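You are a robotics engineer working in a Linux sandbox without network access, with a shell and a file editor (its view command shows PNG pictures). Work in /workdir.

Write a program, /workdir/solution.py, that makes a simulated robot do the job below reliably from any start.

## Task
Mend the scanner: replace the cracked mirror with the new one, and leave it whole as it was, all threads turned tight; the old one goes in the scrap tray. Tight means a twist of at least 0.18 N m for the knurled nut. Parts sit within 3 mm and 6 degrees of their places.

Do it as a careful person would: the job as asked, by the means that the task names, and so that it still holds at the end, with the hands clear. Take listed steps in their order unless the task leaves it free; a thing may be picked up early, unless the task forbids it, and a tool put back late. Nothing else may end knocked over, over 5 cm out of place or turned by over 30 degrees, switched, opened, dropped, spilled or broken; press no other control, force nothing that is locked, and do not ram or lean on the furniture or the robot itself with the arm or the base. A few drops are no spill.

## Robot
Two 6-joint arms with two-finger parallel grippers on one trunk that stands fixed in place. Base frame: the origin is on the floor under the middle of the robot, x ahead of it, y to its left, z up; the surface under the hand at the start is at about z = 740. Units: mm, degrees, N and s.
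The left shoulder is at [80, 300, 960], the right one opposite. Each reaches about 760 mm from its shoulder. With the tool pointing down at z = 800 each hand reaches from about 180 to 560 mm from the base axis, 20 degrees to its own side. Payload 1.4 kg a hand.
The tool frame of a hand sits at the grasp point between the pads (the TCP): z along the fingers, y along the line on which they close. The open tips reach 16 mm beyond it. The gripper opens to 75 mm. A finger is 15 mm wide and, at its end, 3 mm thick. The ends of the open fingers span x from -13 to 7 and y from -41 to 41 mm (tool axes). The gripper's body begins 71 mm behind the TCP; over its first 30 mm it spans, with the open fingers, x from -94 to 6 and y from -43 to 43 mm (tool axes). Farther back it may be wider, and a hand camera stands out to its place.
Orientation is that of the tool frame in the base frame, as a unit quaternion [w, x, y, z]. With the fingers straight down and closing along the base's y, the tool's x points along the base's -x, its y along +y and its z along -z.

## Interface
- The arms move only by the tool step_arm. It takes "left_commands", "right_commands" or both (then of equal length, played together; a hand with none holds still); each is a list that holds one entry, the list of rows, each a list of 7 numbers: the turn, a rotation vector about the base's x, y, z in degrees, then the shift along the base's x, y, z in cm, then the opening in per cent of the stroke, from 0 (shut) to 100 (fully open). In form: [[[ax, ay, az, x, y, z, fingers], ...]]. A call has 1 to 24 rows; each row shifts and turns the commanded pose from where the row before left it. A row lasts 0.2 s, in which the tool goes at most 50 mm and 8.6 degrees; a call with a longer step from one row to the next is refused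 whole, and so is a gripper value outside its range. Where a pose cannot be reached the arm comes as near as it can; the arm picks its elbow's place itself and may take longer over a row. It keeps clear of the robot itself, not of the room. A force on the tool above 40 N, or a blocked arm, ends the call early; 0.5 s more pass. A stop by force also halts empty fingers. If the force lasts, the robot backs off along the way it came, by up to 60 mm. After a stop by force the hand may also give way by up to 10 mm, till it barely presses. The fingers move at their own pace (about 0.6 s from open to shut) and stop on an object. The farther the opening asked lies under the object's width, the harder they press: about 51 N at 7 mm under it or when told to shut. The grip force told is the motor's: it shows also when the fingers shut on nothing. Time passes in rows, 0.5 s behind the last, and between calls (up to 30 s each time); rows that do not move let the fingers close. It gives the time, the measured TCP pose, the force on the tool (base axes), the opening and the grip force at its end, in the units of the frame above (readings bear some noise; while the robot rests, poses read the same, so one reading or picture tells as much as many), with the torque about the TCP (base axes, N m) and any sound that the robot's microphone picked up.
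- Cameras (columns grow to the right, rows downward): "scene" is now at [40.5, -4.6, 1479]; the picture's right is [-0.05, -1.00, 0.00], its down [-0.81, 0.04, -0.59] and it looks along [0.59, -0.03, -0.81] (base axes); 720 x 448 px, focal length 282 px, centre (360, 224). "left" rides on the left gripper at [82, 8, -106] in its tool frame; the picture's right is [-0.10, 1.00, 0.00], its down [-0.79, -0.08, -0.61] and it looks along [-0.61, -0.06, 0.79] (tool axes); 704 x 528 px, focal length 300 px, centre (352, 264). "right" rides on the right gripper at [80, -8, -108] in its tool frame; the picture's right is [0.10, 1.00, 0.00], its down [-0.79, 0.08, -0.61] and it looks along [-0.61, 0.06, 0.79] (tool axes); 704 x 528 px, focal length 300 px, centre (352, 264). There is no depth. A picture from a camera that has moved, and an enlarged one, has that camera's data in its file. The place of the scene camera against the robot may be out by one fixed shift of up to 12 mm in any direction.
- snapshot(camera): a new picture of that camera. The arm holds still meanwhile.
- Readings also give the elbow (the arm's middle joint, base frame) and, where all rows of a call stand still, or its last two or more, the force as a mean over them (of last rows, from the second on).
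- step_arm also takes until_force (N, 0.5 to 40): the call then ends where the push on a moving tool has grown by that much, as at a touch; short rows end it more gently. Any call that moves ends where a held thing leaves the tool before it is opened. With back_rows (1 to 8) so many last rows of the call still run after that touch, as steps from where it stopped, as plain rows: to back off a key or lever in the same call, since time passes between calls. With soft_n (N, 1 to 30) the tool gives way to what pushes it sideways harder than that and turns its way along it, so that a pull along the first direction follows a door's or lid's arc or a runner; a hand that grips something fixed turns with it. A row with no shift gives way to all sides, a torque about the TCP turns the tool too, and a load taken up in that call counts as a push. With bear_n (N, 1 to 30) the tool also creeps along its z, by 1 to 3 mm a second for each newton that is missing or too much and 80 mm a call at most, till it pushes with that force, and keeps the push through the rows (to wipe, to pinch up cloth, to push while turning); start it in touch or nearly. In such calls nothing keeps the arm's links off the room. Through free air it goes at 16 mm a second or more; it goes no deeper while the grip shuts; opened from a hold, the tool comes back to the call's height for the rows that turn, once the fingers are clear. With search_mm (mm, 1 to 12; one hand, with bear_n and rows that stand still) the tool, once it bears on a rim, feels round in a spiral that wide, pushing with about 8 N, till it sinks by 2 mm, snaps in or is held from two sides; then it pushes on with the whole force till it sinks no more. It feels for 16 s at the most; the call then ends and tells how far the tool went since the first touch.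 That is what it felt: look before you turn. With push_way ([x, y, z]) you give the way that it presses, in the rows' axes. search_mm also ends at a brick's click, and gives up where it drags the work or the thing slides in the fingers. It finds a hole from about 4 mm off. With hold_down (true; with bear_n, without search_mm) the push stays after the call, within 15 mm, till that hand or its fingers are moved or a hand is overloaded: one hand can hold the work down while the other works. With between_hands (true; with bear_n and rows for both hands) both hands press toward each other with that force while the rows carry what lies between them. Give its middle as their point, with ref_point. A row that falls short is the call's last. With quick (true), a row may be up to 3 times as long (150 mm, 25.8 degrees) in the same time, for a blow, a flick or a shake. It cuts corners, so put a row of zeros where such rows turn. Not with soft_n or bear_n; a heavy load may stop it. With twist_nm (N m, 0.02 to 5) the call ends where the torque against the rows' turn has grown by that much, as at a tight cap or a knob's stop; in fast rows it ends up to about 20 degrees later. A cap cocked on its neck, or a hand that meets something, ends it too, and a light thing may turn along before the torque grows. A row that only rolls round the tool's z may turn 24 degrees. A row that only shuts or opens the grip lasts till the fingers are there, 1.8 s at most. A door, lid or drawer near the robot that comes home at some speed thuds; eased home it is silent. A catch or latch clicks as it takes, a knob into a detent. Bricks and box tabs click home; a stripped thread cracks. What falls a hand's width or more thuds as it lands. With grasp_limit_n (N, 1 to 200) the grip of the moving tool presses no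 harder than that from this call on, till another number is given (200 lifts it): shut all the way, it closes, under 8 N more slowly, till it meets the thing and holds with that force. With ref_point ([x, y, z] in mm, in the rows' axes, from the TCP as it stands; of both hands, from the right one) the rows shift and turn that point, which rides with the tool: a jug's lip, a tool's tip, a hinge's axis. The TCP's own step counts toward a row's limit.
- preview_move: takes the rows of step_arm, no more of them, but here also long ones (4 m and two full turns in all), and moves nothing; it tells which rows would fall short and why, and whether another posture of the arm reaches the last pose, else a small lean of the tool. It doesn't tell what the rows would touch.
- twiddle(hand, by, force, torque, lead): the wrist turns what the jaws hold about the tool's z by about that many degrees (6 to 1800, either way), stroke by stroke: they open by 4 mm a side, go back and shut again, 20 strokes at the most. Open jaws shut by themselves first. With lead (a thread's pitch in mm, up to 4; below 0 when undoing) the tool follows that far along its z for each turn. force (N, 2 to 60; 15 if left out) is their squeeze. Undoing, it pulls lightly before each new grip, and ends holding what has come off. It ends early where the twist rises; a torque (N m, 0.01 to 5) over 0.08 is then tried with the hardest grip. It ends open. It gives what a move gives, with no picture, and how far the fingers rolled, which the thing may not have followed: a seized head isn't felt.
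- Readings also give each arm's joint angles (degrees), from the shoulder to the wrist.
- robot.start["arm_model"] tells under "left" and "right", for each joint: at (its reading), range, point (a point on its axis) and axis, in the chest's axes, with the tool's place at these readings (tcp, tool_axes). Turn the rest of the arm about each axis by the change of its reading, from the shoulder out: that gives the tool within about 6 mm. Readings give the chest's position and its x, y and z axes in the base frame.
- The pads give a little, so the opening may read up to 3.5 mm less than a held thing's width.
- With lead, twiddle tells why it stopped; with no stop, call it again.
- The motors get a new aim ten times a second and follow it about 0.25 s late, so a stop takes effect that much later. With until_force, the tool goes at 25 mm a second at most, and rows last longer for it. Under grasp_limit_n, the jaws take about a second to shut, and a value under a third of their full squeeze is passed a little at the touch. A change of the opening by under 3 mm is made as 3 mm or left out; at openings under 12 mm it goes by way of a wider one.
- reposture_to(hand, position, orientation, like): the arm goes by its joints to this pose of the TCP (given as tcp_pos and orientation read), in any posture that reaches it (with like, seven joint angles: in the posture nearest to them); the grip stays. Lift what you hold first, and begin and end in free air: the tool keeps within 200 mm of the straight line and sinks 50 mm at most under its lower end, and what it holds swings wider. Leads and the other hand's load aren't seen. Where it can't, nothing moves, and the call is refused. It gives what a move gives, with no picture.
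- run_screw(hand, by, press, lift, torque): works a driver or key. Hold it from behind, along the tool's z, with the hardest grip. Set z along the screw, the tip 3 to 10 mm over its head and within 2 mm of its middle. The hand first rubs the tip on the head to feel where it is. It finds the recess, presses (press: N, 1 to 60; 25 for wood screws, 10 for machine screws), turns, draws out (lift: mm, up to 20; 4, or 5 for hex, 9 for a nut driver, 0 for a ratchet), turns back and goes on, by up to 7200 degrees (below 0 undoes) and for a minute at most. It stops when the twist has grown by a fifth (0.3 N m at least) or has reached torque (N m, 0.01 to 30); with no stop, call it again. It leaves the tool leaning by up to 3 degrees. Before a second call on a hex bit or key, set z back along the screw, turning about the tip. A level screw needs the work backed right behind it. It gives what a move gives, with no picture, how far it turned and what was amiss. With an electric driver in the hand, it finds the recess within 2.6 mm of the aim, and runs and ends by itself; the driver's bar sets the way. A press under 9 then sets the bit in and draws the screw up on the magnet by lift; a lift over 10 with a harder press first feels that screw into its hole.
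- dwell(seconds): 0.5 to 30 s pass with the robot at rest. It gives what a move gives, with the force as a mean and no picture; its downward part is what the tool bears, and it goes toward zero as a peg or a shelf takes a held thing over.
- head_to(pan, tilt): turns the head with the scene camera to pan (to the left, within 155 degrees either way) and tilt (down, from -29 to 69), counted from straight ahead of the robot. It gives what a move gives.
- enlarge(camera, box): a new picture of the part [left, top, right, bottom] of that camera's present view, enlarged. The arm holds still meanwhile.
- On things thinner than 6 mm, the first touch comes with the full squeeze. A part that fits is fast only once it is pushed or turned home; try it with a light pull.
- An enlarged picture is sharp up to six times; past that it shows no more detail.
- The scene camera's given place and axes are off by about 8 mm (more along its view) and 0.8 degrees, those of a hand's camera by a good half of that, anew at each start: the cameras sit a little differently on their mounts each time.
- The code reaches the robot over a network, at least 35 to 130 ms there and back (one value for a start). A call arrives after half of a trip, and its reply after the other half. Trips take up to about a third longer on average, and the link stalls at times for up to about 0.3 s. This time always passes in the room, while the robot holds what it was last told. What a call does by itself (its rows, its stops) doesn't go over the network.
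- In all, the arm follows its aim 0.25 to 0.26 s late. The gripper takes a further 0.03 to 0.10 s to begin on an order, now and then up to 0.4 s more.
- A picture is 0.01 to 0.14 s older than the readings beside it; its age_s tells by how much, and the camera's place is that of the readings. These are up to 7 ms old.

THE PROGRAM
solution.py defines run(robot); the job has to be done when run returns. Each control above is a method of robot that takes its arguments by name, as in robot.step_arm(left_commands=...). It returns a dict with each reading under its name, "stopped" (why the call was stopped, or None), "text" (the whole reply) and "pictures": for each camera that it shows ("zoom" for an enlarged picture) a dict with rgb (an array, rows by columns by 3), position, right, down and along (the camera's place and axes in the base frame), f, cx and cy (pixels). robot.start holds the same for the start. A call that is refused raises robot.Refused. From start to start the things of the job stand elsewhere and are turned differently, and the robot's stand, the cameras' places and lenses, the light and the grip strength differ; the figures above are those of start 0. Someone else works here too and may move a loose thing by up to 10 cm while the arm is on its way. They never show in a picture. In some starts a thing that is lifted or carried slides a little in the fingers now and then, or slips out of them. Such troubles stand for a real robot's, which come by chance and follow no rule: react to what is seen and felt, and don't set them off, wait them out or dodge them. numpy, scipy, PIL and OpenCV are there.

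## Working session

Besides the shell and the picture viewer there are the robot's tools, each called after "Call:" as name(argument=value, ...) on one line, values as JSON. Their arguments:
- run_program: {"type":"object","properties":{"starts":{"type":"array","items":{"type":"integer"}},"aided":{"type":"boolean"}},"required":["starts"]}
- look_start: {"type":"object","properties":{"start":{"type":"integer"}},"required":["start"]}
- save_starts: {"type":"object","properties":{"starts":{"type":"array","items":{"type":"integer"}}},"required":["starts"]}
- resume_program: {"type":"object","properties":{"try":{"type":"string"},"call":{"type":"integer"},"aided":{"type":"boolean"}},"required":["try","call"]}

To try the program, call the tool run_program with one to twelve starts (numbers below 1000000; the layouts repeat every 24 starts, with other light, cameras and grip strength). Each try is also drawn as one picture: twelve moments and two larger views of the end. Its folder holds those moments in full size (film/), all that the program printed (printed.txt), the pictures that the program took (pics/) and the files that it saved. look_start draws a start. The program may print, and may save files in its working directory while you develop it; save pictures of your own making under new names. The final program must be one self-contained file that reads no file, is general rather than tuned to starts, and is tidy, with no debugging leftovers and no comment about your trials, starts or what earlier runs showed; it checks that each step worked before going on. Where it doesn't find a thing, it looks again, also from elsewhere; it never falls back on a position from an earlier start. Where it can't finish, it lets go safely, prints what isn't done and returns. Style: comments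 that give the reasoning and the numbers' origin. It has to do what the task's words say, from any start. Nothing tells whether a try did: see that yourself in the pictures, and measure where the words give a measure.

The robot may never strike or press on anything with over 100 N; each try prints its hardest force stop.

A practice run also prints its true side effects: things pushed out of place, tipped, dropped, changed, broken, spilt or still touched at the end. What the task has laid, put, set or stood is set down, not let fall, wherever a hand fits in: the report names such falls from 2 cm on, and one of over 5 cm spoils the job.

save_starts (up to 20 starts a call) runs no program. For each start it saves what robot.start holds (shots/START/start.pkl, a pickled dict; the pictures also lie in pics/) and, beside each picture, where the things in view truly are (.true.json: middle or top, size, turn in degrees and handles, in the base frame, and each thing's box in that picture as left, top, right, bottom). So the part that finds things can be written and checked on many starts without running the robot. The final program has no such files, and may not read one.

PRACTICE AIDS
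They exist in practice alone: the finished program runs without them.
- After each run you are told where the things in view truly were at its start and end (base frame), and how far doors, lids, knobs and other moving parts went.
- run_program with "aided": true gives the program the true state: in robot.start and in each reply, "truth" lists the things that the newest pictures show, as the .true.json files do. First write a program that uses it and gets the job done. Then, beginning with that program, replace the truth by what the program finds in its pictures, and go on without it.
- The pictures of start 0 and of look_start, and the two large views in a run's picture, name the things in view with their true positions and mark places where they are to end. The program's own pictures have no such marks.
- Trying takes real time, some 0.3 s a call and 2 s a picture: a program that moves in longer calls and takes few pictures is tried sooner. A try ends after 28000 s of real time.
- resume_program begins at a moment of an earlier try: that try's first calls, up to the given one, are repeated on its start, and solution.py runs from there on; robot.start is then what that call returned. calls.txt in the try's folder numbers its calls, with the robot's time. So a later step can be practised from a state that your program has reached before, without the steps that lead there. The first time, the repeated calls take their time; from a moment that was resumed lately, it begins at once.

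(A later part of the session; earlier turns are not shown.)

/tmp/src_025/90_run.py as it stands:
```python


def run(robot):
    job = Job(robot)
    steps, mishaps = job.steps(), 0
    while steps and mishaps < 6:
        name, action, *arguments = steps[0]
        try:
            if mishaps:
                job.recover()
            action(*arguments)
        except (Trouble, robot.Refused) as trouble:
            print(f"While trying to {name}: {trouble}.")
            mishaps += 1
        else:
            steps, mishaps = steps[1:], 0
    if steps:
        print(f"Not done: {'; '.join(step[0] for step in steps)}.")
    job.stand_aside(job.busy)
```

```bash
cd /workdir && cat src/70_job.py src/90_run.py
```

```text
# ---------------------------------------------------------------- the job

SQUEEZE = 5.5     # an opening this far under a part's width grips it with 35 N
THREAD = 6.0      # a nut runs this far on its stud, at 1 mm a turn, and then rests on the thread's start
SNUG = 0.27       # the twist asked of the torque stop: half as much again as the task's 0.18 N m
TIGHT = 0.36      # the twist to be read, friction (0.1 at most) included; at 0.5 the scanner turns on the table


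class Job(Bench):

    # ---- choosing grips and places

    def merits(self, part, T):
        merits = grip_merits(self.arms, part, T, self.blocks(part, min(TABLE, T[2, 3])))
        # Over a post, a camera that looks away from the scanner's middle sees little of it.
        out = (inv(T) @ self.survey.body())[:2, 3] / -POST
        away = np.maximum(out @ [np.cos(np.radians(YAWS)), np.sin(np.radians(YAWS))], 0) * (norm(out) < 1.1)
        return merits * np.where(merits > 0, 1 - 0.8 * away, 1)

    def preferred(self, merits):
        """A change of arms takes long, so the busy one is kept while it has room enough."""
        return merits * np.where(merits > 0, [[[1 if arm is self.busy else 0.3]] for arm in self.arms], 1)

    def spots(self, part, *near):
        """Free places on the table for a part, the handiest first. The room round them is for the
        fingers; the new mirror gets more, since a hand may have to lean far to take it."""
        cells = np.argwhere(self.map.room()[::5, ::5] > part.radius + 25) * 5
        points = self.map.place(cells)
        keep = distances(points, self.blocks(part)[1:])[0].min(1) > part.radius + 45
        for other, room in ((self.new, 110), (self.tray, 100)):
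            if other is not part and other.on == "table":
                keep &= norm(points - other.T[:3, 3], axis=1) > part.radius + room
        points = points[keep]
        reach = np.array([norm((points - arm.base)[:, :2], axis=1) for arm in self.arms])
        cost = 0
        for T in near:
            i = self.arms.index(self.busy) if len(near) == 1 else np.argmin([norm(T[:3, 3] - a.base) for a in self.arms])
            cost = cost + norm(points - T[:3, 3], axis=1) + 5 * np.maximum(abs(reach[i] - 360) - 70, 0)
        while np.isfinite(cost).any():
            p = points[cost.argmin()]
            cost[norm(points - p, axis=1) < 40] = np.inf
            yield upright(*p)

    def plan(self, part, goal, turns):
        """Arm, lean, the hand's yaw against the part's, and the pose at which to put the part down:
        the goal, or else a place on the table from which a new grip, or the other arm, reaches it.
        With no goal, any free place will do. The last value tells whether that ends the move."""
        start = self.place(part)
        here = self.preferred(self.merits(part, start))
        enough = min(0, here.max() - 0.01)   # where it stands, a tight grip is better than none
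        if enough < -0.7:
            raise Trouble(f"no hand can get at the {part.name}")
        here = np.where(here > enough, np.maximum(here, 0.01), here)
        if goal is not None:
            there = self.merits(part, goal)
            merit, i, lean, yaw, turn = common_grip(here, there, turns)
            if merit > 0:
                return self.arms[i], lean, yaw, goal @ upright(0, 0, 0, turn), True
        for _, spot in zip(range(12), self.spots(part, *[start] + [goal] * (goal is not None))):
            between, options = self.merits(part, spot), []
            for turn in YAWS:
                merit, i, lean, yaw, _ = common_grip(here, between, (turn,))
                if goal is not None:
                    merit = min(merit, common_grip(np.roll(between, -turn // 10, 2), there, turns)[0])
                options.append((merit, i, lean, yaw, turn))
            merit, i, lean, yaw, turn = max(options)
            if merit > 0:
                return self.arms[i], lean, yaw, spot @ upright(0, 0, 0, turn), goal is None
        raise Trouble(f"no way is found to move the {part.name}")

    # ---- taking and putting

    def descend(self, arm, G, heights, mm=10):
        """Down in stages, each of which also takes out what friction has left of the last."""
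        for height in heights:
            self.go(arm, raised(G, height), mm=mm, until_force=22 if mm <= 4 else None)

    def grip_pose(self, part, lean, yaw):
        T = self.place(part)
        return pinching(apply(T, (0, 0, part.pinch)), yaw_of(T) + yaw, lean)

    def pick(self, arm, part, lean, yaw):
        """Take a part that has just been looked at, and lift it clear of its guides."""
        planned, clear = self.place(part), part.height - part.pinch + 22
        arm.opening = part.width + PLAY
        self.travel(arm, self.grip_pose(part, lean, yaw))
        if part.on == "scanner" and not self.sight_body(arm):
            raise Trouble("the scanner isn't seen")
        self.expect(part, planned)
        self.descend(arm, self.grip_pose(part, lean, yaw), [clear], 20)
        if not (self.sight(arm, part) if part.on == "table" else self.sight_body(arm)):
            raise Trouble(f"the {part.name} isn't seen")
        self.expect(part, planned)
        G = self.grip_pose(part, lean, yaw)
        arm.settle(raised(G, clear), 0.8)
        self.descend(arm, G, [6, 0], 8)
        arm.settle(G, 0.7)
        arm.grip(part.width - SQUEEZE)
        self.lift(arm, part, G)

    def expect(self, part, planned):
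        if norm(gap(planned, self.place(part))[[0, 1, 5]]) > 12:
            raise Trouble(f"the {part.name} has been moved")

    def lift(self, arm, part, G):
        if not self.holds(arm, part):
            raise Trouble(f"the fingers have missed the {part.name}")
        seat = part.T if part.on == "scanner" else None
        part.T, part.on = inv(G) @ self.place(part), arm
        self.go(arm, raised(G, 10), mm=4)
        if seat is not None:
            found = self.fit_body(arm)
            if found is None or (arm.camera @ found.T @ seat)[2, 3] - DECK - seat[2, 3] > 4:
                self.go(arm, G, mm=4)
                self.release(arm, part, "scanner", seat)
                raise Trouble(f"the {part.name} doesn't seem to come away from the scanner")
            for height in np.arange(part.guide + 10, 16, -15)[::-1]:
                self.go(arm, raised(G, height), mm=5)
        self.sight_held(arm, part)

    def release(self, arm, part, on, T):
        """Let go of a part that has come to stand at T, and draw the hand up clear of it."""
        part.on, part.T = on, T
        arm.grip(part.width + PLAY)
        self.go(arm, raised(arm.tool, part.height - part.pinch + 22), mm=10)

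    def fits(self, arm, part, T, least):
        """Whether the hand has room to put its load at T."""
        G = T @ inv(part.T)
        return min(arm_room(arm, G), hand_room(G, part.width + PLAY, self.blocks(floor=T[2, 3] - 2))) > least

    def check_spot(self, arm, part, T):
        """Something may have been put there since the head looked."""
        table = TableMap(arm.picture(), arm.camera)
        hidden = table.shadow(apply(self.place(part), part.points), 12) | ~table.seen
        taken = table.shadow(cylinder(part.radius + 12, 0, 0) + [*T[:2, 3], TABLE]) & ~hidden & ~table.bare
        if taken.sum() > 25:
            self.map.bare &= ~taken
            raise Trouble(f"the place for the {part.name} is taken")

    def set_down(self, arm, part, T, in_tray=False):
        self.travel(arm, T @ inv(part.T))
        self.sight_held(arm, part)
        if in_tray:
            if not (self.sight(arm, self.tray) or self.find(arm, self.tray)):
                raise Trouble("the scrap tray is lost")
            T = upright(*self.tray.T[:2, 3], T[2, 3], yaw_of(T))
            self.travel(arm, T @ inv(part.T))
        else:
            self.check_spot(arm, part, T)
        if not self.fits(arm, part, T, 0.3):
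            raise Trouble(f"the hand has no room to put the {part.name} down")
        self.descend(arm, T @ inv(part.T), [20, 10], 15)
        arm.sink(10, 4)
        if abs(self.place(part)[2, 3] - T[2, 3]) > 8:
            raise Trouble(f"the {part.name} meets something over the table")
        self.release(arm, part, "table", levelled(self.place(part)))
        if not self.sight(arm, part):
            raise Trouble(f"the {part.name} isn't standing where it was put")

    def park(self, arm, part):
        """Put a held part on any free place that this grip reaches."""
        for (_, spot), roll in product(zip(range(15), self.spots(part, self.place(part))), (0, 35, -35, 70, -70)):
            T = spot @ upright(0, 0, 0, bearing(arm, spot[:3, 3]) + roll - yaw_of(inv(part.T)))
            if self.fits(arm, part, T, 0.6):
                return self.set_down(arm, part, T)
        raise Trouble(f"no place is free for the {part.name}")

    def recover(self):
        """After a mishap: empty the hand, gently, and get it clear of the work."""
        arm = self.busy
        arm.take(self.robot.dwell(seconds=0.5))
        part = self.load(arm)
        if part is not None and self.holds(arm, part):
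            return self.park(arm, part)
        if part is not None:
            part.on, part.T, part.astray = "table", self.place(part), True
        arm.grip(max(arm.opening, (arm.width if part is None else part.width) + 6))
        self.go(arm, over(arm.tool, 18), mm=8)

    def withdraw(self):
        """Leave the table with empty hands. A part for which no place is found is lowered where it is."""
        for _ in range(3):
            with suppress(Trouble, self.robot.Refused):
                self.recover()
                return self.stand_aside(self.busy)
        if self.load(self.busy) is not None:
            self.busy.sink(self.place(self.load(self.busy))[2, 3] - TABLE, 4)
        self.busy.grip(min(self.busy.width + PLAY, 75))
        self.busy.move(over(self.busy.tool, 60), mm=8)

    def insert(self, arm, part, seat, rest=0.0):
        """Lower a held part till it is 'rest' above its seat (a pose in the scanner's frame). It and
        the scanner are measured from the same place, so the errors of arm and camera cancel."""
        def goal():
            return self.survey.body() @ seat @ inv(part.T)

        def height():
            return arm.tool[2, 3] - goal()[2, 3] - rest

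        self.travel(arm, goal())
        for attempt in range(4):
            for _ in range(2):
                self.sight_held(arm, part)
                if not self.sight_body(arm):
                    raise Trouble("the scanner isn't seen")
                if not self.fits(arm, part, self.survey.body() @ seat, 0.3):
                    raise Trouble(f"the hand has no room to fit the {part.name}")
                if norm(gap(arm.tool, goal())[[0, 1, 5]]) > 8:
                    self.travel(arm, goal())
                    continue
                self.descend(arm, goal(), [part.guide + 12], 12)
            arm.settle(raised(goal(), part.guide + 12), 0.5)
            self.descend(arm, goal(), [part.guide + 7, part.guide + 3], 5)
            for push in (5, 9, 9):
                if arm.sink(height(), push):
                    return self.release(arm, part, "scanner", raised(seat, rest))
                if push > 5:
                    arm.feel_in()
            self.go(arm, raised(goal(), part.guide + 12), mm=5)
        raise Trouble(f"the {part.name} won't go into its seat")

    def check_seat(self, arm, part):
        """Look whether a part sits well within the task's 3 mm and 6 degrees of where it was put.
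        One view may err, so it is only taken to be wrong when two agree on that."""
        meant, wrong = part.T, []
        for T in self.find_seated(arm, part, True, lifts=(0, 4)):
            miss = gap(meant, T)
            if norm(miss[:2]) < 2.2 and miss[2] < 1.8 and tilt_of(T) < 3 and (abs(miss[5]) < 3 or part is not self.new):
                return
            wrong.append(miss)
            if len(wrong) == 2:
                part.T = moved(meant, np.mean(wrong, 0))
                raise Trouble(f"the {part.name} doesn't sit right")
        part.astray = True
        raise Trouble(f"the {part.name} isn't seen in its seat")

    def locate(self, part):
        """Look at a part before taking it. One that has fallen may be in or on its seat, or near by."""
        last = self.place(part)
        if part.astray and norm((inv(self.survey.body() @ part.seat) @ last)[:2, 3]) < 40:
            part.on, part.T = "scanner", upright(*part.seat[:3, 3], yaw_of(inv(self.survey.body()) @ last))
            for T in self.find_seated(self.busy, part, reach=4, turns=part.yaws_to_search(),
                                      lifts=range(0, part.guide + 3, 3)):
                part.T, part.astray = T, False
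                return
        if part.astray:
            part.on, part.T = "table", upright(*last[:2, 3], TABLE, yaw_of(last))
        if not self.find(self.busy, part):
            raise Trouble(f"the {part.name if part.on == 'table' else 'scanner'} is lost")
        part.astray = False

    def bring(self, part, goal=None):
        """Move a part to "tray", to its "seat", or with no goal to any free place on the table."""
        for _ in range(6):
            self.locate(part)
            T = {None: None, "tray": raised(self.tray.T, 4), "seat": self.survey.body() @ part.seat}[goal]
            arm, lean, yaw, T, last = self.plan(part, T, part.turns if goal == "seat" else YAWS)
            if arm is not self.busy:
                self.employ(arm)
                continue
            seat = inv(self.survey.body()) @ T
            self.pick(arm, part, lean, yaw)
            if last and goal == "seat":
                self.insert(arm, part, seat, THREAD * (part in self.nuts))
                self.check_seat(arm, part)
            else:
                self.set_down(arm, part, T, last and goal == "tray")
            if last:
                return
        raise Trouble(f"the {part.name} can't be brought to its place")

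    # ---- the nuts

    def nut_pose(self, nut, lean, yaw):
        return pinching(apply(self.place(nut), (0, 0, nut.pinch)), yaw, lean)

    def reach_nut(self, nut, loosen):
        """Set the open fingers round a nut. Gives the arm, its lean and the ends of a stroke."""
        self.employ(max(self.arms, key=lambda arm: np.diff(self.sweep(arm, nut)[1:]) * (1 + (arm is self.busy))))
        arm = self.busy
        if not self.find(arm, nut):
            raise Trouble("the scanner is lost")
        lean, low, high = self.sweep(arm, nut)
        if high - low < 20:
            raise Trouble("no hand can turn the nut")
        first, last = (low, high) if loosen else (high, low)
        planned, arm.opening = self.place(nut), nut.width + PLAY
        self.travel(arm, self.nut_pose(nut, lean, first))
        if not self.sight_body(arm):
            raise Trouble("the scanner isn't seen")
        self.expect(nut, planned)
        arm.settle(raised(self.nut_pose(nut, lean, first), 24), 0.8)
        self.descend(arm, self.nut_pose(nut, lean, first), [0], 8)
        return arm, lean, first, last

    def swing(self, arm, nut, lean, last, opening, step, **options):
        """Set the fingers' opening, then turn the hand about the nut to the yaw 'last'."""
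        middle = bearing(arm, arm.tool[:3, 3])
        first = middle + wrap(yaw_of(arm.tool) - middle)
        # Only the wrist's roll is light enough to turn by 'step' a row; the other joints get 4 degrees.
        path = [posture(arm.base, self.nut_pose(nut, lean, yaw))[0][:5] for yaw in np.linspace(first, last, 12)]
        rows = max(abs(last - first) / step, abs(np.diff(path, axis=0)).max(1).sum() / 4)
        yaws = np.linspace(first, last, 1 + int(np.clip(np.ceil(rows), 1, 20)))[1:]
        steps = [np.zeros(6)] * 2 + arm.steps_along([self.nut_pose(nut, lean, yaw) for yaw in yaws], 100, 25)
        done = arm.play(steps, [opening] * len(steps), quick=True, **options)
        return done, abs(middle + wrap(yaw_of(arm.tool) - middle) - first)

    def rise_of(self, arm, nut):
        """Look how far a nut stands above its seat. That also keeps the strokes true to the stud."""
        if not self.sight_body(arm):
            raise Trouble("the scanner isn't seen")
        T = self.sight_seated(arm, nut, [0.2, 0.2, 3, 0.3, 0.3, 0.1], lifts=range(-4, 5, 2))
        return None if T is None else T[2, 3] - nut.seat[2, 3]

    def unscrew(self, nut):
        arm, lean, first, last = self.reach_nut(nut, True)
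        turns = nut.T[2, 3] - nut.seat[2, 3]
        for stroke in range(int(12 * 360 / abs(last - first))):
            arm.settle(self.nut_pose(nut, lean, first), 0.8, 2)
            _, angle = self.swing(arm, nut, lean, last, nut.width - (7.5 if stroke == 0 else 4.5), 16)
            turns += angle / 360
            nut.T = raised(nut.seat, min(turns, THREAD))
            self.swing(arm, nut, lean, first, nut.width + PLAY, 23)
            if stroke % 3 == 0 or turns > THREAD + 1:
                rise = self.rise_of(arm, nut)
                if rise is not None and rise < min(turns, THREAD) - 1.2:   # the fingers have slipped on it
                    turns = max(rise, 0)
                if turns > THREAD + 1:
                    return self.go(arm, raised(arm.tool, 24), mm=10)
        raise Trouble("a nut won't come off")

    def screw(self, nut):
        arm, lean, first, last = self.reach_nut(nut, False)
        turns = THREAD - (nut.T[2, 3] - nut.seat[2, 3])
        for stroke in range(int(12 * 360 / abs(last - first))):
            arm.settle(self.nut_pose(nut, lean, first), 0.8, 2)
            free, angle = self.swing(arm, nut, lean, last, nut.width - 2.5, 16, twist_nm=0.15)
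            turns += angle / 360
            nut.T = raised(nut.seat, max(THREAD - turns, 0))
            self.swing(arm, nut, lean, first, nut.width + PLAY, 23)
            if stroke % 3 == 2 or not free or turns > THREAD + 1.5:
                rise = self.rise_of(arm, nut)
                if rise is not None and rise > max(THREAD - turns, 0) + 1.5:
                    turns = max(THREAD - rise, 0)
                elif turns > THREAD - 1.5 and not free or turns > THREAD + 1.5:
                    break
        else:
            raise Trouble("a nut won't run down")
        nut.T = nut.seat
        self.tighten(arm, nut, lean, first, last)

    def tighten(self, arm, nut, lean, first, last):
        """With the hardest grip, since a lighter one slips on the knurl. The torque stop discounts the
        joints' friction but leaves nothing to read, so the last degrees are turned step by step."""
        for _ in range(20):
            arm.settle(self.nut_pose(nut, lean, first), 0.6)
            arm.grip(0)
            free, angle = self.swing(arm, nut, lean, first - min(30, (first - last) / 2), 0, 2, twist_nm=SNUG)
            twists = [0.0, 0.0]
            while not free and np.mean(twists[-2:]) < TIGHT and len(twists) < 14:
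                angle += 2
                step = gap(*(arm.reading_for(self.nut_pose(nut, lean, first - a)) for a in (angle - 2, angle)))
                arm.play([step, np.zeros(6)])
                twists.append(arm.torque[2])
            self.swing(arm, nut, lean, first, nut.width + PLAY, 8)
            self.rise_of(arm, nut)
            twist = np.convolve(twists, [0.5, 0.5]).max()
            if twist > SNUG + 0.03:
                print(f"A nut is tight: the twist read {twist:.2f} N m.")
                return self.go(arm, raised(arm.tool, 24), mm=10)
        raise Trouble("a nut won't tighten")

    def take_nut_off(self, nut):
        if nut.astray:
            self.locate(nut)
        if nut.on == "scanner":
            self.unscrew(nut)
        self.bring(nut)

    def put_nut_on(self, nut):
        if nut.astray:
            self.locate(nut)
        if nut.on != "scanner" or nut.T[2, 3] - nut.seat[2, 3] > THREAD + 1.8:
            self.bring(nut, "seat")
        self.screw(nut)

    # ---- all of it

    def note_facing(self):
        """The body looks alike from both sides; the cracked mirror shows which way the new one must face."""
        for _ in self.viewpoints(self.busy, self.survey.body()[:3, 3]):
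            T = self.sight_seated(self.busy, self.old, [1, 1, 1, 0.3, 0.3, 10], turns=range(0, 360, 30)) \
                if self.sight_body(self.busy) else None
            if T is not None:
                square = 90 * round(yaw_of(T) / 90)
                self.old.T = self.new.seat = upright(0, 0, 0, square if abs(yaw_of(T) - square) < 10 else yaw_of(T))
                return
        raise Trouble("the cracked mirror isn't seen")

    def steps(self):
        stack = [self.head, self.window, self.shield]
        steps = [("find the things", self.overview)]
        steps += [("take a nut off", self.take_nut_off, nut) for nut in self.nuts]
        steps += [(f"take the {part.name} off", self.bring, part) for part in stack]
        steps += [("see which way the mirror faces", self.note_facing),
                  ("put the cracked mirror in the scrap tray", self.bring, self.old, "tray")]
        steps += [(f"fit the {part.name}", self.bring, part, "seat") for part in [self.new] + stack[::-1]]
        return steps + [("put a nut on and turn it tight", self.put_nut_on, nut) for nut in self.nuts[::-1]]


def run(robot):
    """Every step starts from what is known of the parts, so one that has failed is simply begun again."""
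    job = Job(robot)
    steps, mishaps = job.steps(), 0
    while steps and mishaps < 8:
        name, action, *arguments = steps[0]
        try:
            if mishaps:
                job.recover()
            action(*arguments)
        except (Trouble, robot.Refused, ValueError) as trouble:   # ValueError: a picture that defies the arithmetic
            print(f"While trying to {name}: {trouble}.")
            mishaps += 1
        else:
            steps, mishaps = steps[1:], 0
    job.withdraw()
    print(f"Not done: {'; '.join(step[0] for step in steps)}." if steps else "The scanner is mended.")
```

```bash
cd /workdir && cat build.sh dev/trace.py dev/mkres.py dev/rep.py dev/st.py dev/fall.py dev/drop2.py dev/ed.py; ls; ls runs* | tail -30
```

```text
#!/bin/bash
cd /workdir; cat src/*.py > solution.py
for f in "$@"; do cat $f >> solution.py; done
python3 -m py_compile solution.py

# ======== DEV TRACE (not part of the final program)
import pickle, time, base64, zlib, io, traceback
np.set_printoptions(precision=1, suppress=True, linewidth=220)
LOG=[]; OUT=open('trace.txt','w'); JOB=[None]; LAST={}
def tr(*a): print(*a,file=OUT,flush=True)
_ti=Trouble.__init__
def _tinit(s,*a): _ti(s,*a); tr('!!! TROUBLE',*a)
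Trouble.__init__=_tinit
class Proxy:
    def __init__(s,robot,start=None,n=0):
        s._r=robot; s.start=start or robot.start; s.n=n; s.Refused=robot.Refused; s.t=0; s.truth={}
    def __getattr__(s,name):
        f=getattr(s._r,name)
        def g(**kw):
            s.n+=1; r=f(**kw); s.t=r.get('t',s.t)
            if r.get('truth'): s.truth=r['truth']
            x=' | '.join(l for l in r['text'].split('\n') if not l.startswith(('left_','right_','t:','chest','head pan','stopped','truth')) and l.strip() and 'joints allow' not in l and 'stops so far' not in l) if name=='step_arm' else ''
            if r.get('stopped') or x: tr('      ! call',s.n,'t',s.t,(r.get('stopped') or '')[:110],'|',x[:260])
            return r
        return g
class _P(pickle.Pickler):
    def persistent_id(s,o):
        if isinstance(o,Proxy): return 'robot'
        if isinstance(o,type) and globals().get(o.__name__) is o and o.__module__==Proxy.__module__: return 'cls:'+o.__name__
        return None
def checkpoint(job,k):
    r=job.robot; st={k:v for k,v in r.start.items() if k!='pictures'}
    st['pictures']={c:dict(p,rgb=np.zeros_like(p['rgb'])) for c,p in r.start['pictures'].items()}
    b=io.BytesIO(); _P(b,2).dump((k,job))
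    open(f'state_{k}.pkl','wb').write(zlib.compress(pickle.dumps((r.n,st,b.getvalue())),9))
def restore(robot,blob):
    n,st,b=pickle.loads(zlib.decompress(base64.b64decode(blob))); r=Proxy(robot,st,n)
    class U(pickle.Unpickler):
        def persistent_load(s,i): return r if i=='robot' else globals()[i[4:]]
    return U(io.BytesIO(b)).load()
_pi=Picture.__init__
def _init(self,d): _pi(self,d); self.raw=np.asarray(d['rgb'])
Picture.__init__=_init
_search=search; COUNT=[0]
def search(picture,edges_at,expected,spread,reach,*a,**k):
    t0=time.process_time(); f=_search(picture,edges_at,expected,spread,reach,*a,**k); COUNT[0]+=1
    tr('      fit#%d reach %d n %d share %.2f'%(COUNT[0],reach,f.count,f.share),gap(np.eye(4),inv(expected)@f.T),'%.1fs'%(time.process_time()-t0))
    im=np.ascontiguousarray(picture.raw[...,::-1]); pts,n,c=edges_at(f.T)
    if len(pts):
        uv=picture.project(pts); off,st=picture.edges(uv,n,c,3)
        for u,g in zip(uv,(abs(off)<1.5)&(st>2.5)): cv2.circle(im,tuple(np.round(u*16).astype(int)),16,(0,255,0) if g else (0,0,255),-1,cv2.LINE_AA,4)
    cv2.imwrite('fit_%04d.jpg'%COUNT[0],im,[cv2.IMWRITE_JPEG_QUALITY,80])
    return f
def brief(x):
    if isinstance(x,Part): return x.name
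    if isinstance(x,Arm): return x.side
    if isinstance(x,np.ndarray) and x.shape==(4,4): return '[%.1f %.1f %.1f y%.1f t%.1f]'%(*x[:3,3],yaw_of(x),tilt_of(x))
    if isinstance(x,(tuple,list)): return '('+' '.join(brief(v) for v in x[:6])+')'
    if isinstance(x,float): return '%.1f'%x
    return str(x)[:20]
DEPTH=[0]
def traced(cls,name,after=None):
    f=getattr(cls,name)
    def g(self,*a,**k):
        r=JOB[0].robot; pad=' '*DEPTH[0]
        if not after: tr(pad+'>',name,*map(brief,a),'call',r.n,'t',r.t)
        DEPTH[0]+=1
        try: out=f(self,*a,**k)
        finally: DEPTH[0]-=1
        if after or out is not None: tr(pad+'<',name,*map(brief,a),k or '','=',brief(out),after(self,*a) if after else '')
        return out
    setattr(cls,name,g)
def _arm(a,*_):
    j=JOB[0]; p=j.load(a); s='F%s Tz %.2f w %.1f'%(a.force,a.torque[2],a.width)
    if p: s+=' part-in-body %s'%(gap(p.seat,inv(j.survey.body())@j.place(p)))
    return s
def _true(j,name):
    return [(np.round(t['centre']).tolist(),t['yaw'],t.get('tilt')) for t in j.robot.truth if t['name'].endswith(name.split()[-1]) and 'centre' in t]
for n in 'employ pick set_down insert lift release unscrew screw reach_nut plan discover recover park tighten check_seat'.split(): traced(Job,n)
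traced(Job,'sight_body',lambda j,*a:j.survey.x[:3]); traced(Job,'sight',lambda j,a,p,*_:brief(p.T)+str(_true(j,p.name)))
traced(Job,'sight_held',lambda j,a,p:_arm(a)); traced(Job,'sight_seated',lambda *a:''); traced(Job,'swing',lambda j,a,*_:_arm(a)); traced(Arm,'sink',_arm); traced(Arm,'feel_in',_arm); traced(Arm,'grip',_arm)
traced(Arm,'calibrate',lambda a:gap(a.nominal,a.mount))
_steps=Job.steps; FIRST=[0]; STOP=99
def steps(self):
    def wrap_step(k,name,action):
        def g(*a):
            if k>=STOP: raise SystemExit
            if k>LAST.get('k',FIRST[0]): checkpoint(self,k); LAST['k']=k
            tr('=== step',k,name,'call',self.robot.n,'t',self.robot.t); action(*a)
            if a: tr('TRUTH',_true(self,a[0].name),_true(self,'body'))
        return g
    return [(s[0],wrap_step(k,s[0],s[1]),*s[2:]) for k,s in enumerate(_steps(self))][FIRST[0]:]
Job.steps=steps
_run=run; _Job=Job
def run(robot):
    global Job
    if 'STATE' in globals(): FIRST[0],job=restore(robot,STATE)
    else: job=_Job(Proxy(robot))
    JOB[0]=job
    class Same(_Job):
        def __new__(c,r): return job
    import types
    try: types.FunctionType(_run.__code__,dict(globals(),Job=lambda r:job))(job.robot)
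    except SystemExit: print('stopped at step',STOP)
    except Exception: tr(traceback.format_exc()); print(traceback.format_exc()[-600:])
    print('calls',job.robot.n,'t',job.robot.t)
import sys,base64,zlib,pickle,glob
f=glob.glob(f'/workdir/runs/{sys.argv[1]}*/state_{sys.argv[2]}.pkl')[0]
b=open(f,'rb').read()
open('/workdir/dev/res.py','w').write(f'\nSTATE={base64.b64encode(b).decode()!r}\n')
print(f,'call',pickle.loads(zlib.decompress(b))[0],len(b))
"""summary of a batch: python3 dev/rep.py 027"""
import sys,glob,re
for d in sorted(glob.glob(f'/workdir/runs/{sys.argv[1]}_*')):
    L=open(d+'/trace.txt').read().split('\n'); print('##',d.split('/')[-1],open(d+'/printed.txt').read().strip().split('\n')[-1]); step=''
    for i,l in enumerate(L):
        if l.startswith('=== step'): step=l.split()[2]
        if 'TROUBLE' in l or 'feel_in' in l or 'passed its limit' in l or 'heard' in l or 'out of reach' in l or re.search('reach 110',l) and step!='0': print('  s'+step,i+1,l.strip()[:150])
"""load a checkpoint offline: job=state('019_start28',17)"""
import sys,os,glob,base64,pickle,zlib,io
import numpy as np
os.chdir('/tmp')
G={'__name__':'solution'}
src=''.join(open(f).read() for f in sorted(glob.glob('/workdir/src/*.py')))
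exec(compile(src,'solution','exec'),G)
class R: 
    Refused=Exception
def state(run,k):
    f=glob.glob(f'/workdir/runs/{run}*/state_{k}.pkl')[0]
    n,st,b=pickle.loads(zlib.decompress(open(f,'rb').read())); r=R(); r.start=st
    class U(pickle.Unpickler):
        def persistent_load(s,i): return r if i=='robot' else G[i[4:]]
    return U(io.BytesIO(b)).load()[1]
np.set_printoptions(precision=1,suppress=True,linewidth=200)
import pickle,glob,sys,numpy as np,cv2
sys.path.insert(0,'/workdir/dev')
from st import *
def logs(run='028'):
    out={}
    for f in sorted(glob.glob(f'/workdir/runs/{run}_*/log.pkl')):
        for e in pickle.load(open(f,'rb')): out.setdefault((f.split('/')[-2][-2:],e['tag']),[]).append(e)
    return out
def pic(e):
    p=G['Picture'](dict(rgb=e['rgb'],f=e['f'],cx=e['centre'][0]+.5,cy=e['centre'][1]+.5,right=[1,0,0],down=[0,1,0],along=[0,0,1],position=[0,0,0])); p.raw=e['rgb']; return p
if __name__=='__main__':
    ims=[]
    for k,v in logs().items():
        print(k,v[0]['name'],v[0]['truth']['tilt'],len(v))
        e=v[1]; im=cv2.resize(e['rgb'][...,::-1],(352,264),interpolation=cv2.INTER_AREA).copy()
        cv2.putText(im,f"{k[0]} {k[1]} {e['truth']['tilt']}",(3,14),0,.5,(0,255,255),1); ims.append(im)
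    while len(ims)%5: ims.append(ims[0]*0)
    cv2.imwrite('/tmp/a.png',np.vstack([np.hstack(ims[i:i+5]) for i in range(0,len(ims),5)]))

# dev harness: drop every part once, at a random row of its first crossing; log where it comes to rest
_sd=Job.set_down; DROPPED=set(); RNG=np.random.default_rng()
class Skip(Exception): pass
def find_truth(self,part,near):
    t=[]
    for cam in ('scene',self.busy.side):
        self.robot.snapshot(camera=cam); t+=self.robot.truth
    name={'nut':'knurled nut','window':'scanner window','new mirror':'mirror'}.get(part.name,part.name)
    t=[x for x in t if x['name']==name and 'centre' in x]
    if part in self.nuts:
        o=self.place([n for n in self.nuts if n is not part][0])[:3,3]+[0,0,7]
        t=[x for x in t if norm(np.array(x['centre'])-o)>14]
    return t[0] if t else None
def set_down(self,arm,part,T,in_tray=False):
    if id(part) in DROPPED: return _sd(self,arm,part,T,in_tray)
    DROPPED.add(id(part)); goal=T@inv(part.T)
    poses=route(arm,goal,self.blocks(),self.hang(arm))
    if poses[0][2,3]-arm.tool[2,3]>5: self.go(arm,poses[0],mm=20)
    steps=arm.steps_along(poses[1:]+[over(goal,self.hang(arm))],35,8); n=min(len(steps),24); r=int(RNG.integers(1,max(2,int(n*0.7))))
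    steps=steps[:r+2]
    arm.play(steps,[arm.opening]*r+[part.width+6]*(len(steps)-r))
    at=inv(self.survey.body())@self.place(part)
    self.robot.dwell(seconds=4)
    k=LAST.get('k',0); tag=f'drop{len(DROPPED)}'; 
    r_=self.robot; st={kk:v for kk,v in r_.start.items() if kk!='pictures'}
    checkpoint(self,k); import os; os.rename(f'state_{k}.pkl',f'state_{tag}.pkl')
    t=find_truth(self,part,at)
    self.recover()
    if t is None:
        for _ in self.viewpoints(arm,self.survey.body()[:3,3]):
            t=find_truth(self,part,at)
            if t: break
    if t is None: print(tag,part.name,'not in view'); self.parts.remove(part); raise Skip
    c=apply(inv(self.survey.body()),t['centre'])
    print(tag,part.name,f'row {r}/{n} at',at[:2,3].round(),'rest',c.round(),'tilt',t.get('tilt'),'z',t['foot_top_z'])
    if abs(t.get('tilt') or 0)>10 or t['foot_top_z'][0]>742:
        for _ in self.viewpoints(arm,np.array(t['centre']),(0,50,-50)):
            for zoom in (None,apply(inv(arm.tool),box((-80,80),(-80,80),(-20,30))+t['centre'])):
                p=arm.picture(zoom)
                LOG.append(dict(tag=tag,name=part.name,truth=t,rgb=p.raw,f=p.f,centre=p.centre,camera=arm.camera,tool=arm.tool,width=arm.width,body=self.survey.body(),others=[(q.name,self.place(q)) for q in self.parts if q is not part]))
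        pickle.dump(LOG,open('log.pkl','wb'))
        if t['foot_top_z'][0]>780: raise SystemExit
        self.parts.remove(part); part.T=upright(*t['centre'][:2],TABLE); self.strangers=np.vstack([self.strangers,block(t['foot_top_z'][1],part.radius+5,*t['centre'][:2])])
        raise Skip
    raise Trouble('dropped on purpose')
Job.set_down=set_down
_br=Job.bring
def bring(self,*a):
    try: _br(self,*a)
    except Skip: pass
Job.bring=bring
STOP=8
def sub(f,a,b,n=1):
    import glob
    f=glob.glob(f'/workdir/src/{f}*')[0] if '/' not in f else f
    s=open(f).read(); assert a in s,(f,a); open(f,'w').write(s.replace(a,b,n))
__pycache__
build.sh
dev
pics
runs
shots
solution.py
src
start0
022_start30
023_start28
024_start28
025_start29
026_start29
027_start48
027_start49
027_start50
027_start51
027_start52
027_start53
027_start54
027_start55
027_start56
027_start57
027_start58
027_start59
028_start72
028_start73
028_start74
028_start75
028_start76
028_start77
028_start78
028_start79
028_start80
028_start81
028_start82
028_start83
029_start24
```

```bash
cd /workdir && ./build.sh && cp -r src /tmp/src_029 && python3 dev/fall.py
```

```text
('72', 'drop2') nut 180 6
('72', 'drop3') laser head 0 6
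('73', 'drop2') nut 180 6
('73', 'drop3') laser head 180 6
('73', 'drop4') window 0 6
('74', 'drop1') nut 180 6
('75', 'drop1') nut 180 6
('75', 'drop2') nut 34 6
('75', 'drop4') window 0 6
('76', 'drop1') nut 180 6
('76', 'drop3') laser head 16 6
('77', 'drop3') laser head 180 6
('77', 'drop4') window 90 6
('78', 'drop1') nut 180 6
('78', 'drop4') window 0 6
('79', 'drop1') nut 180 6
('79', 'drop3') laser head 122 6
('79', 'drop4') window 5 6
('81', 'drop1') nut 180 6
('83', 'drop2') nut 180 6
('83', 'drop3') laser head 121 6
('83', 'drop4') window 180 6
('83', 'drop6') cracked mirror 95 6
```

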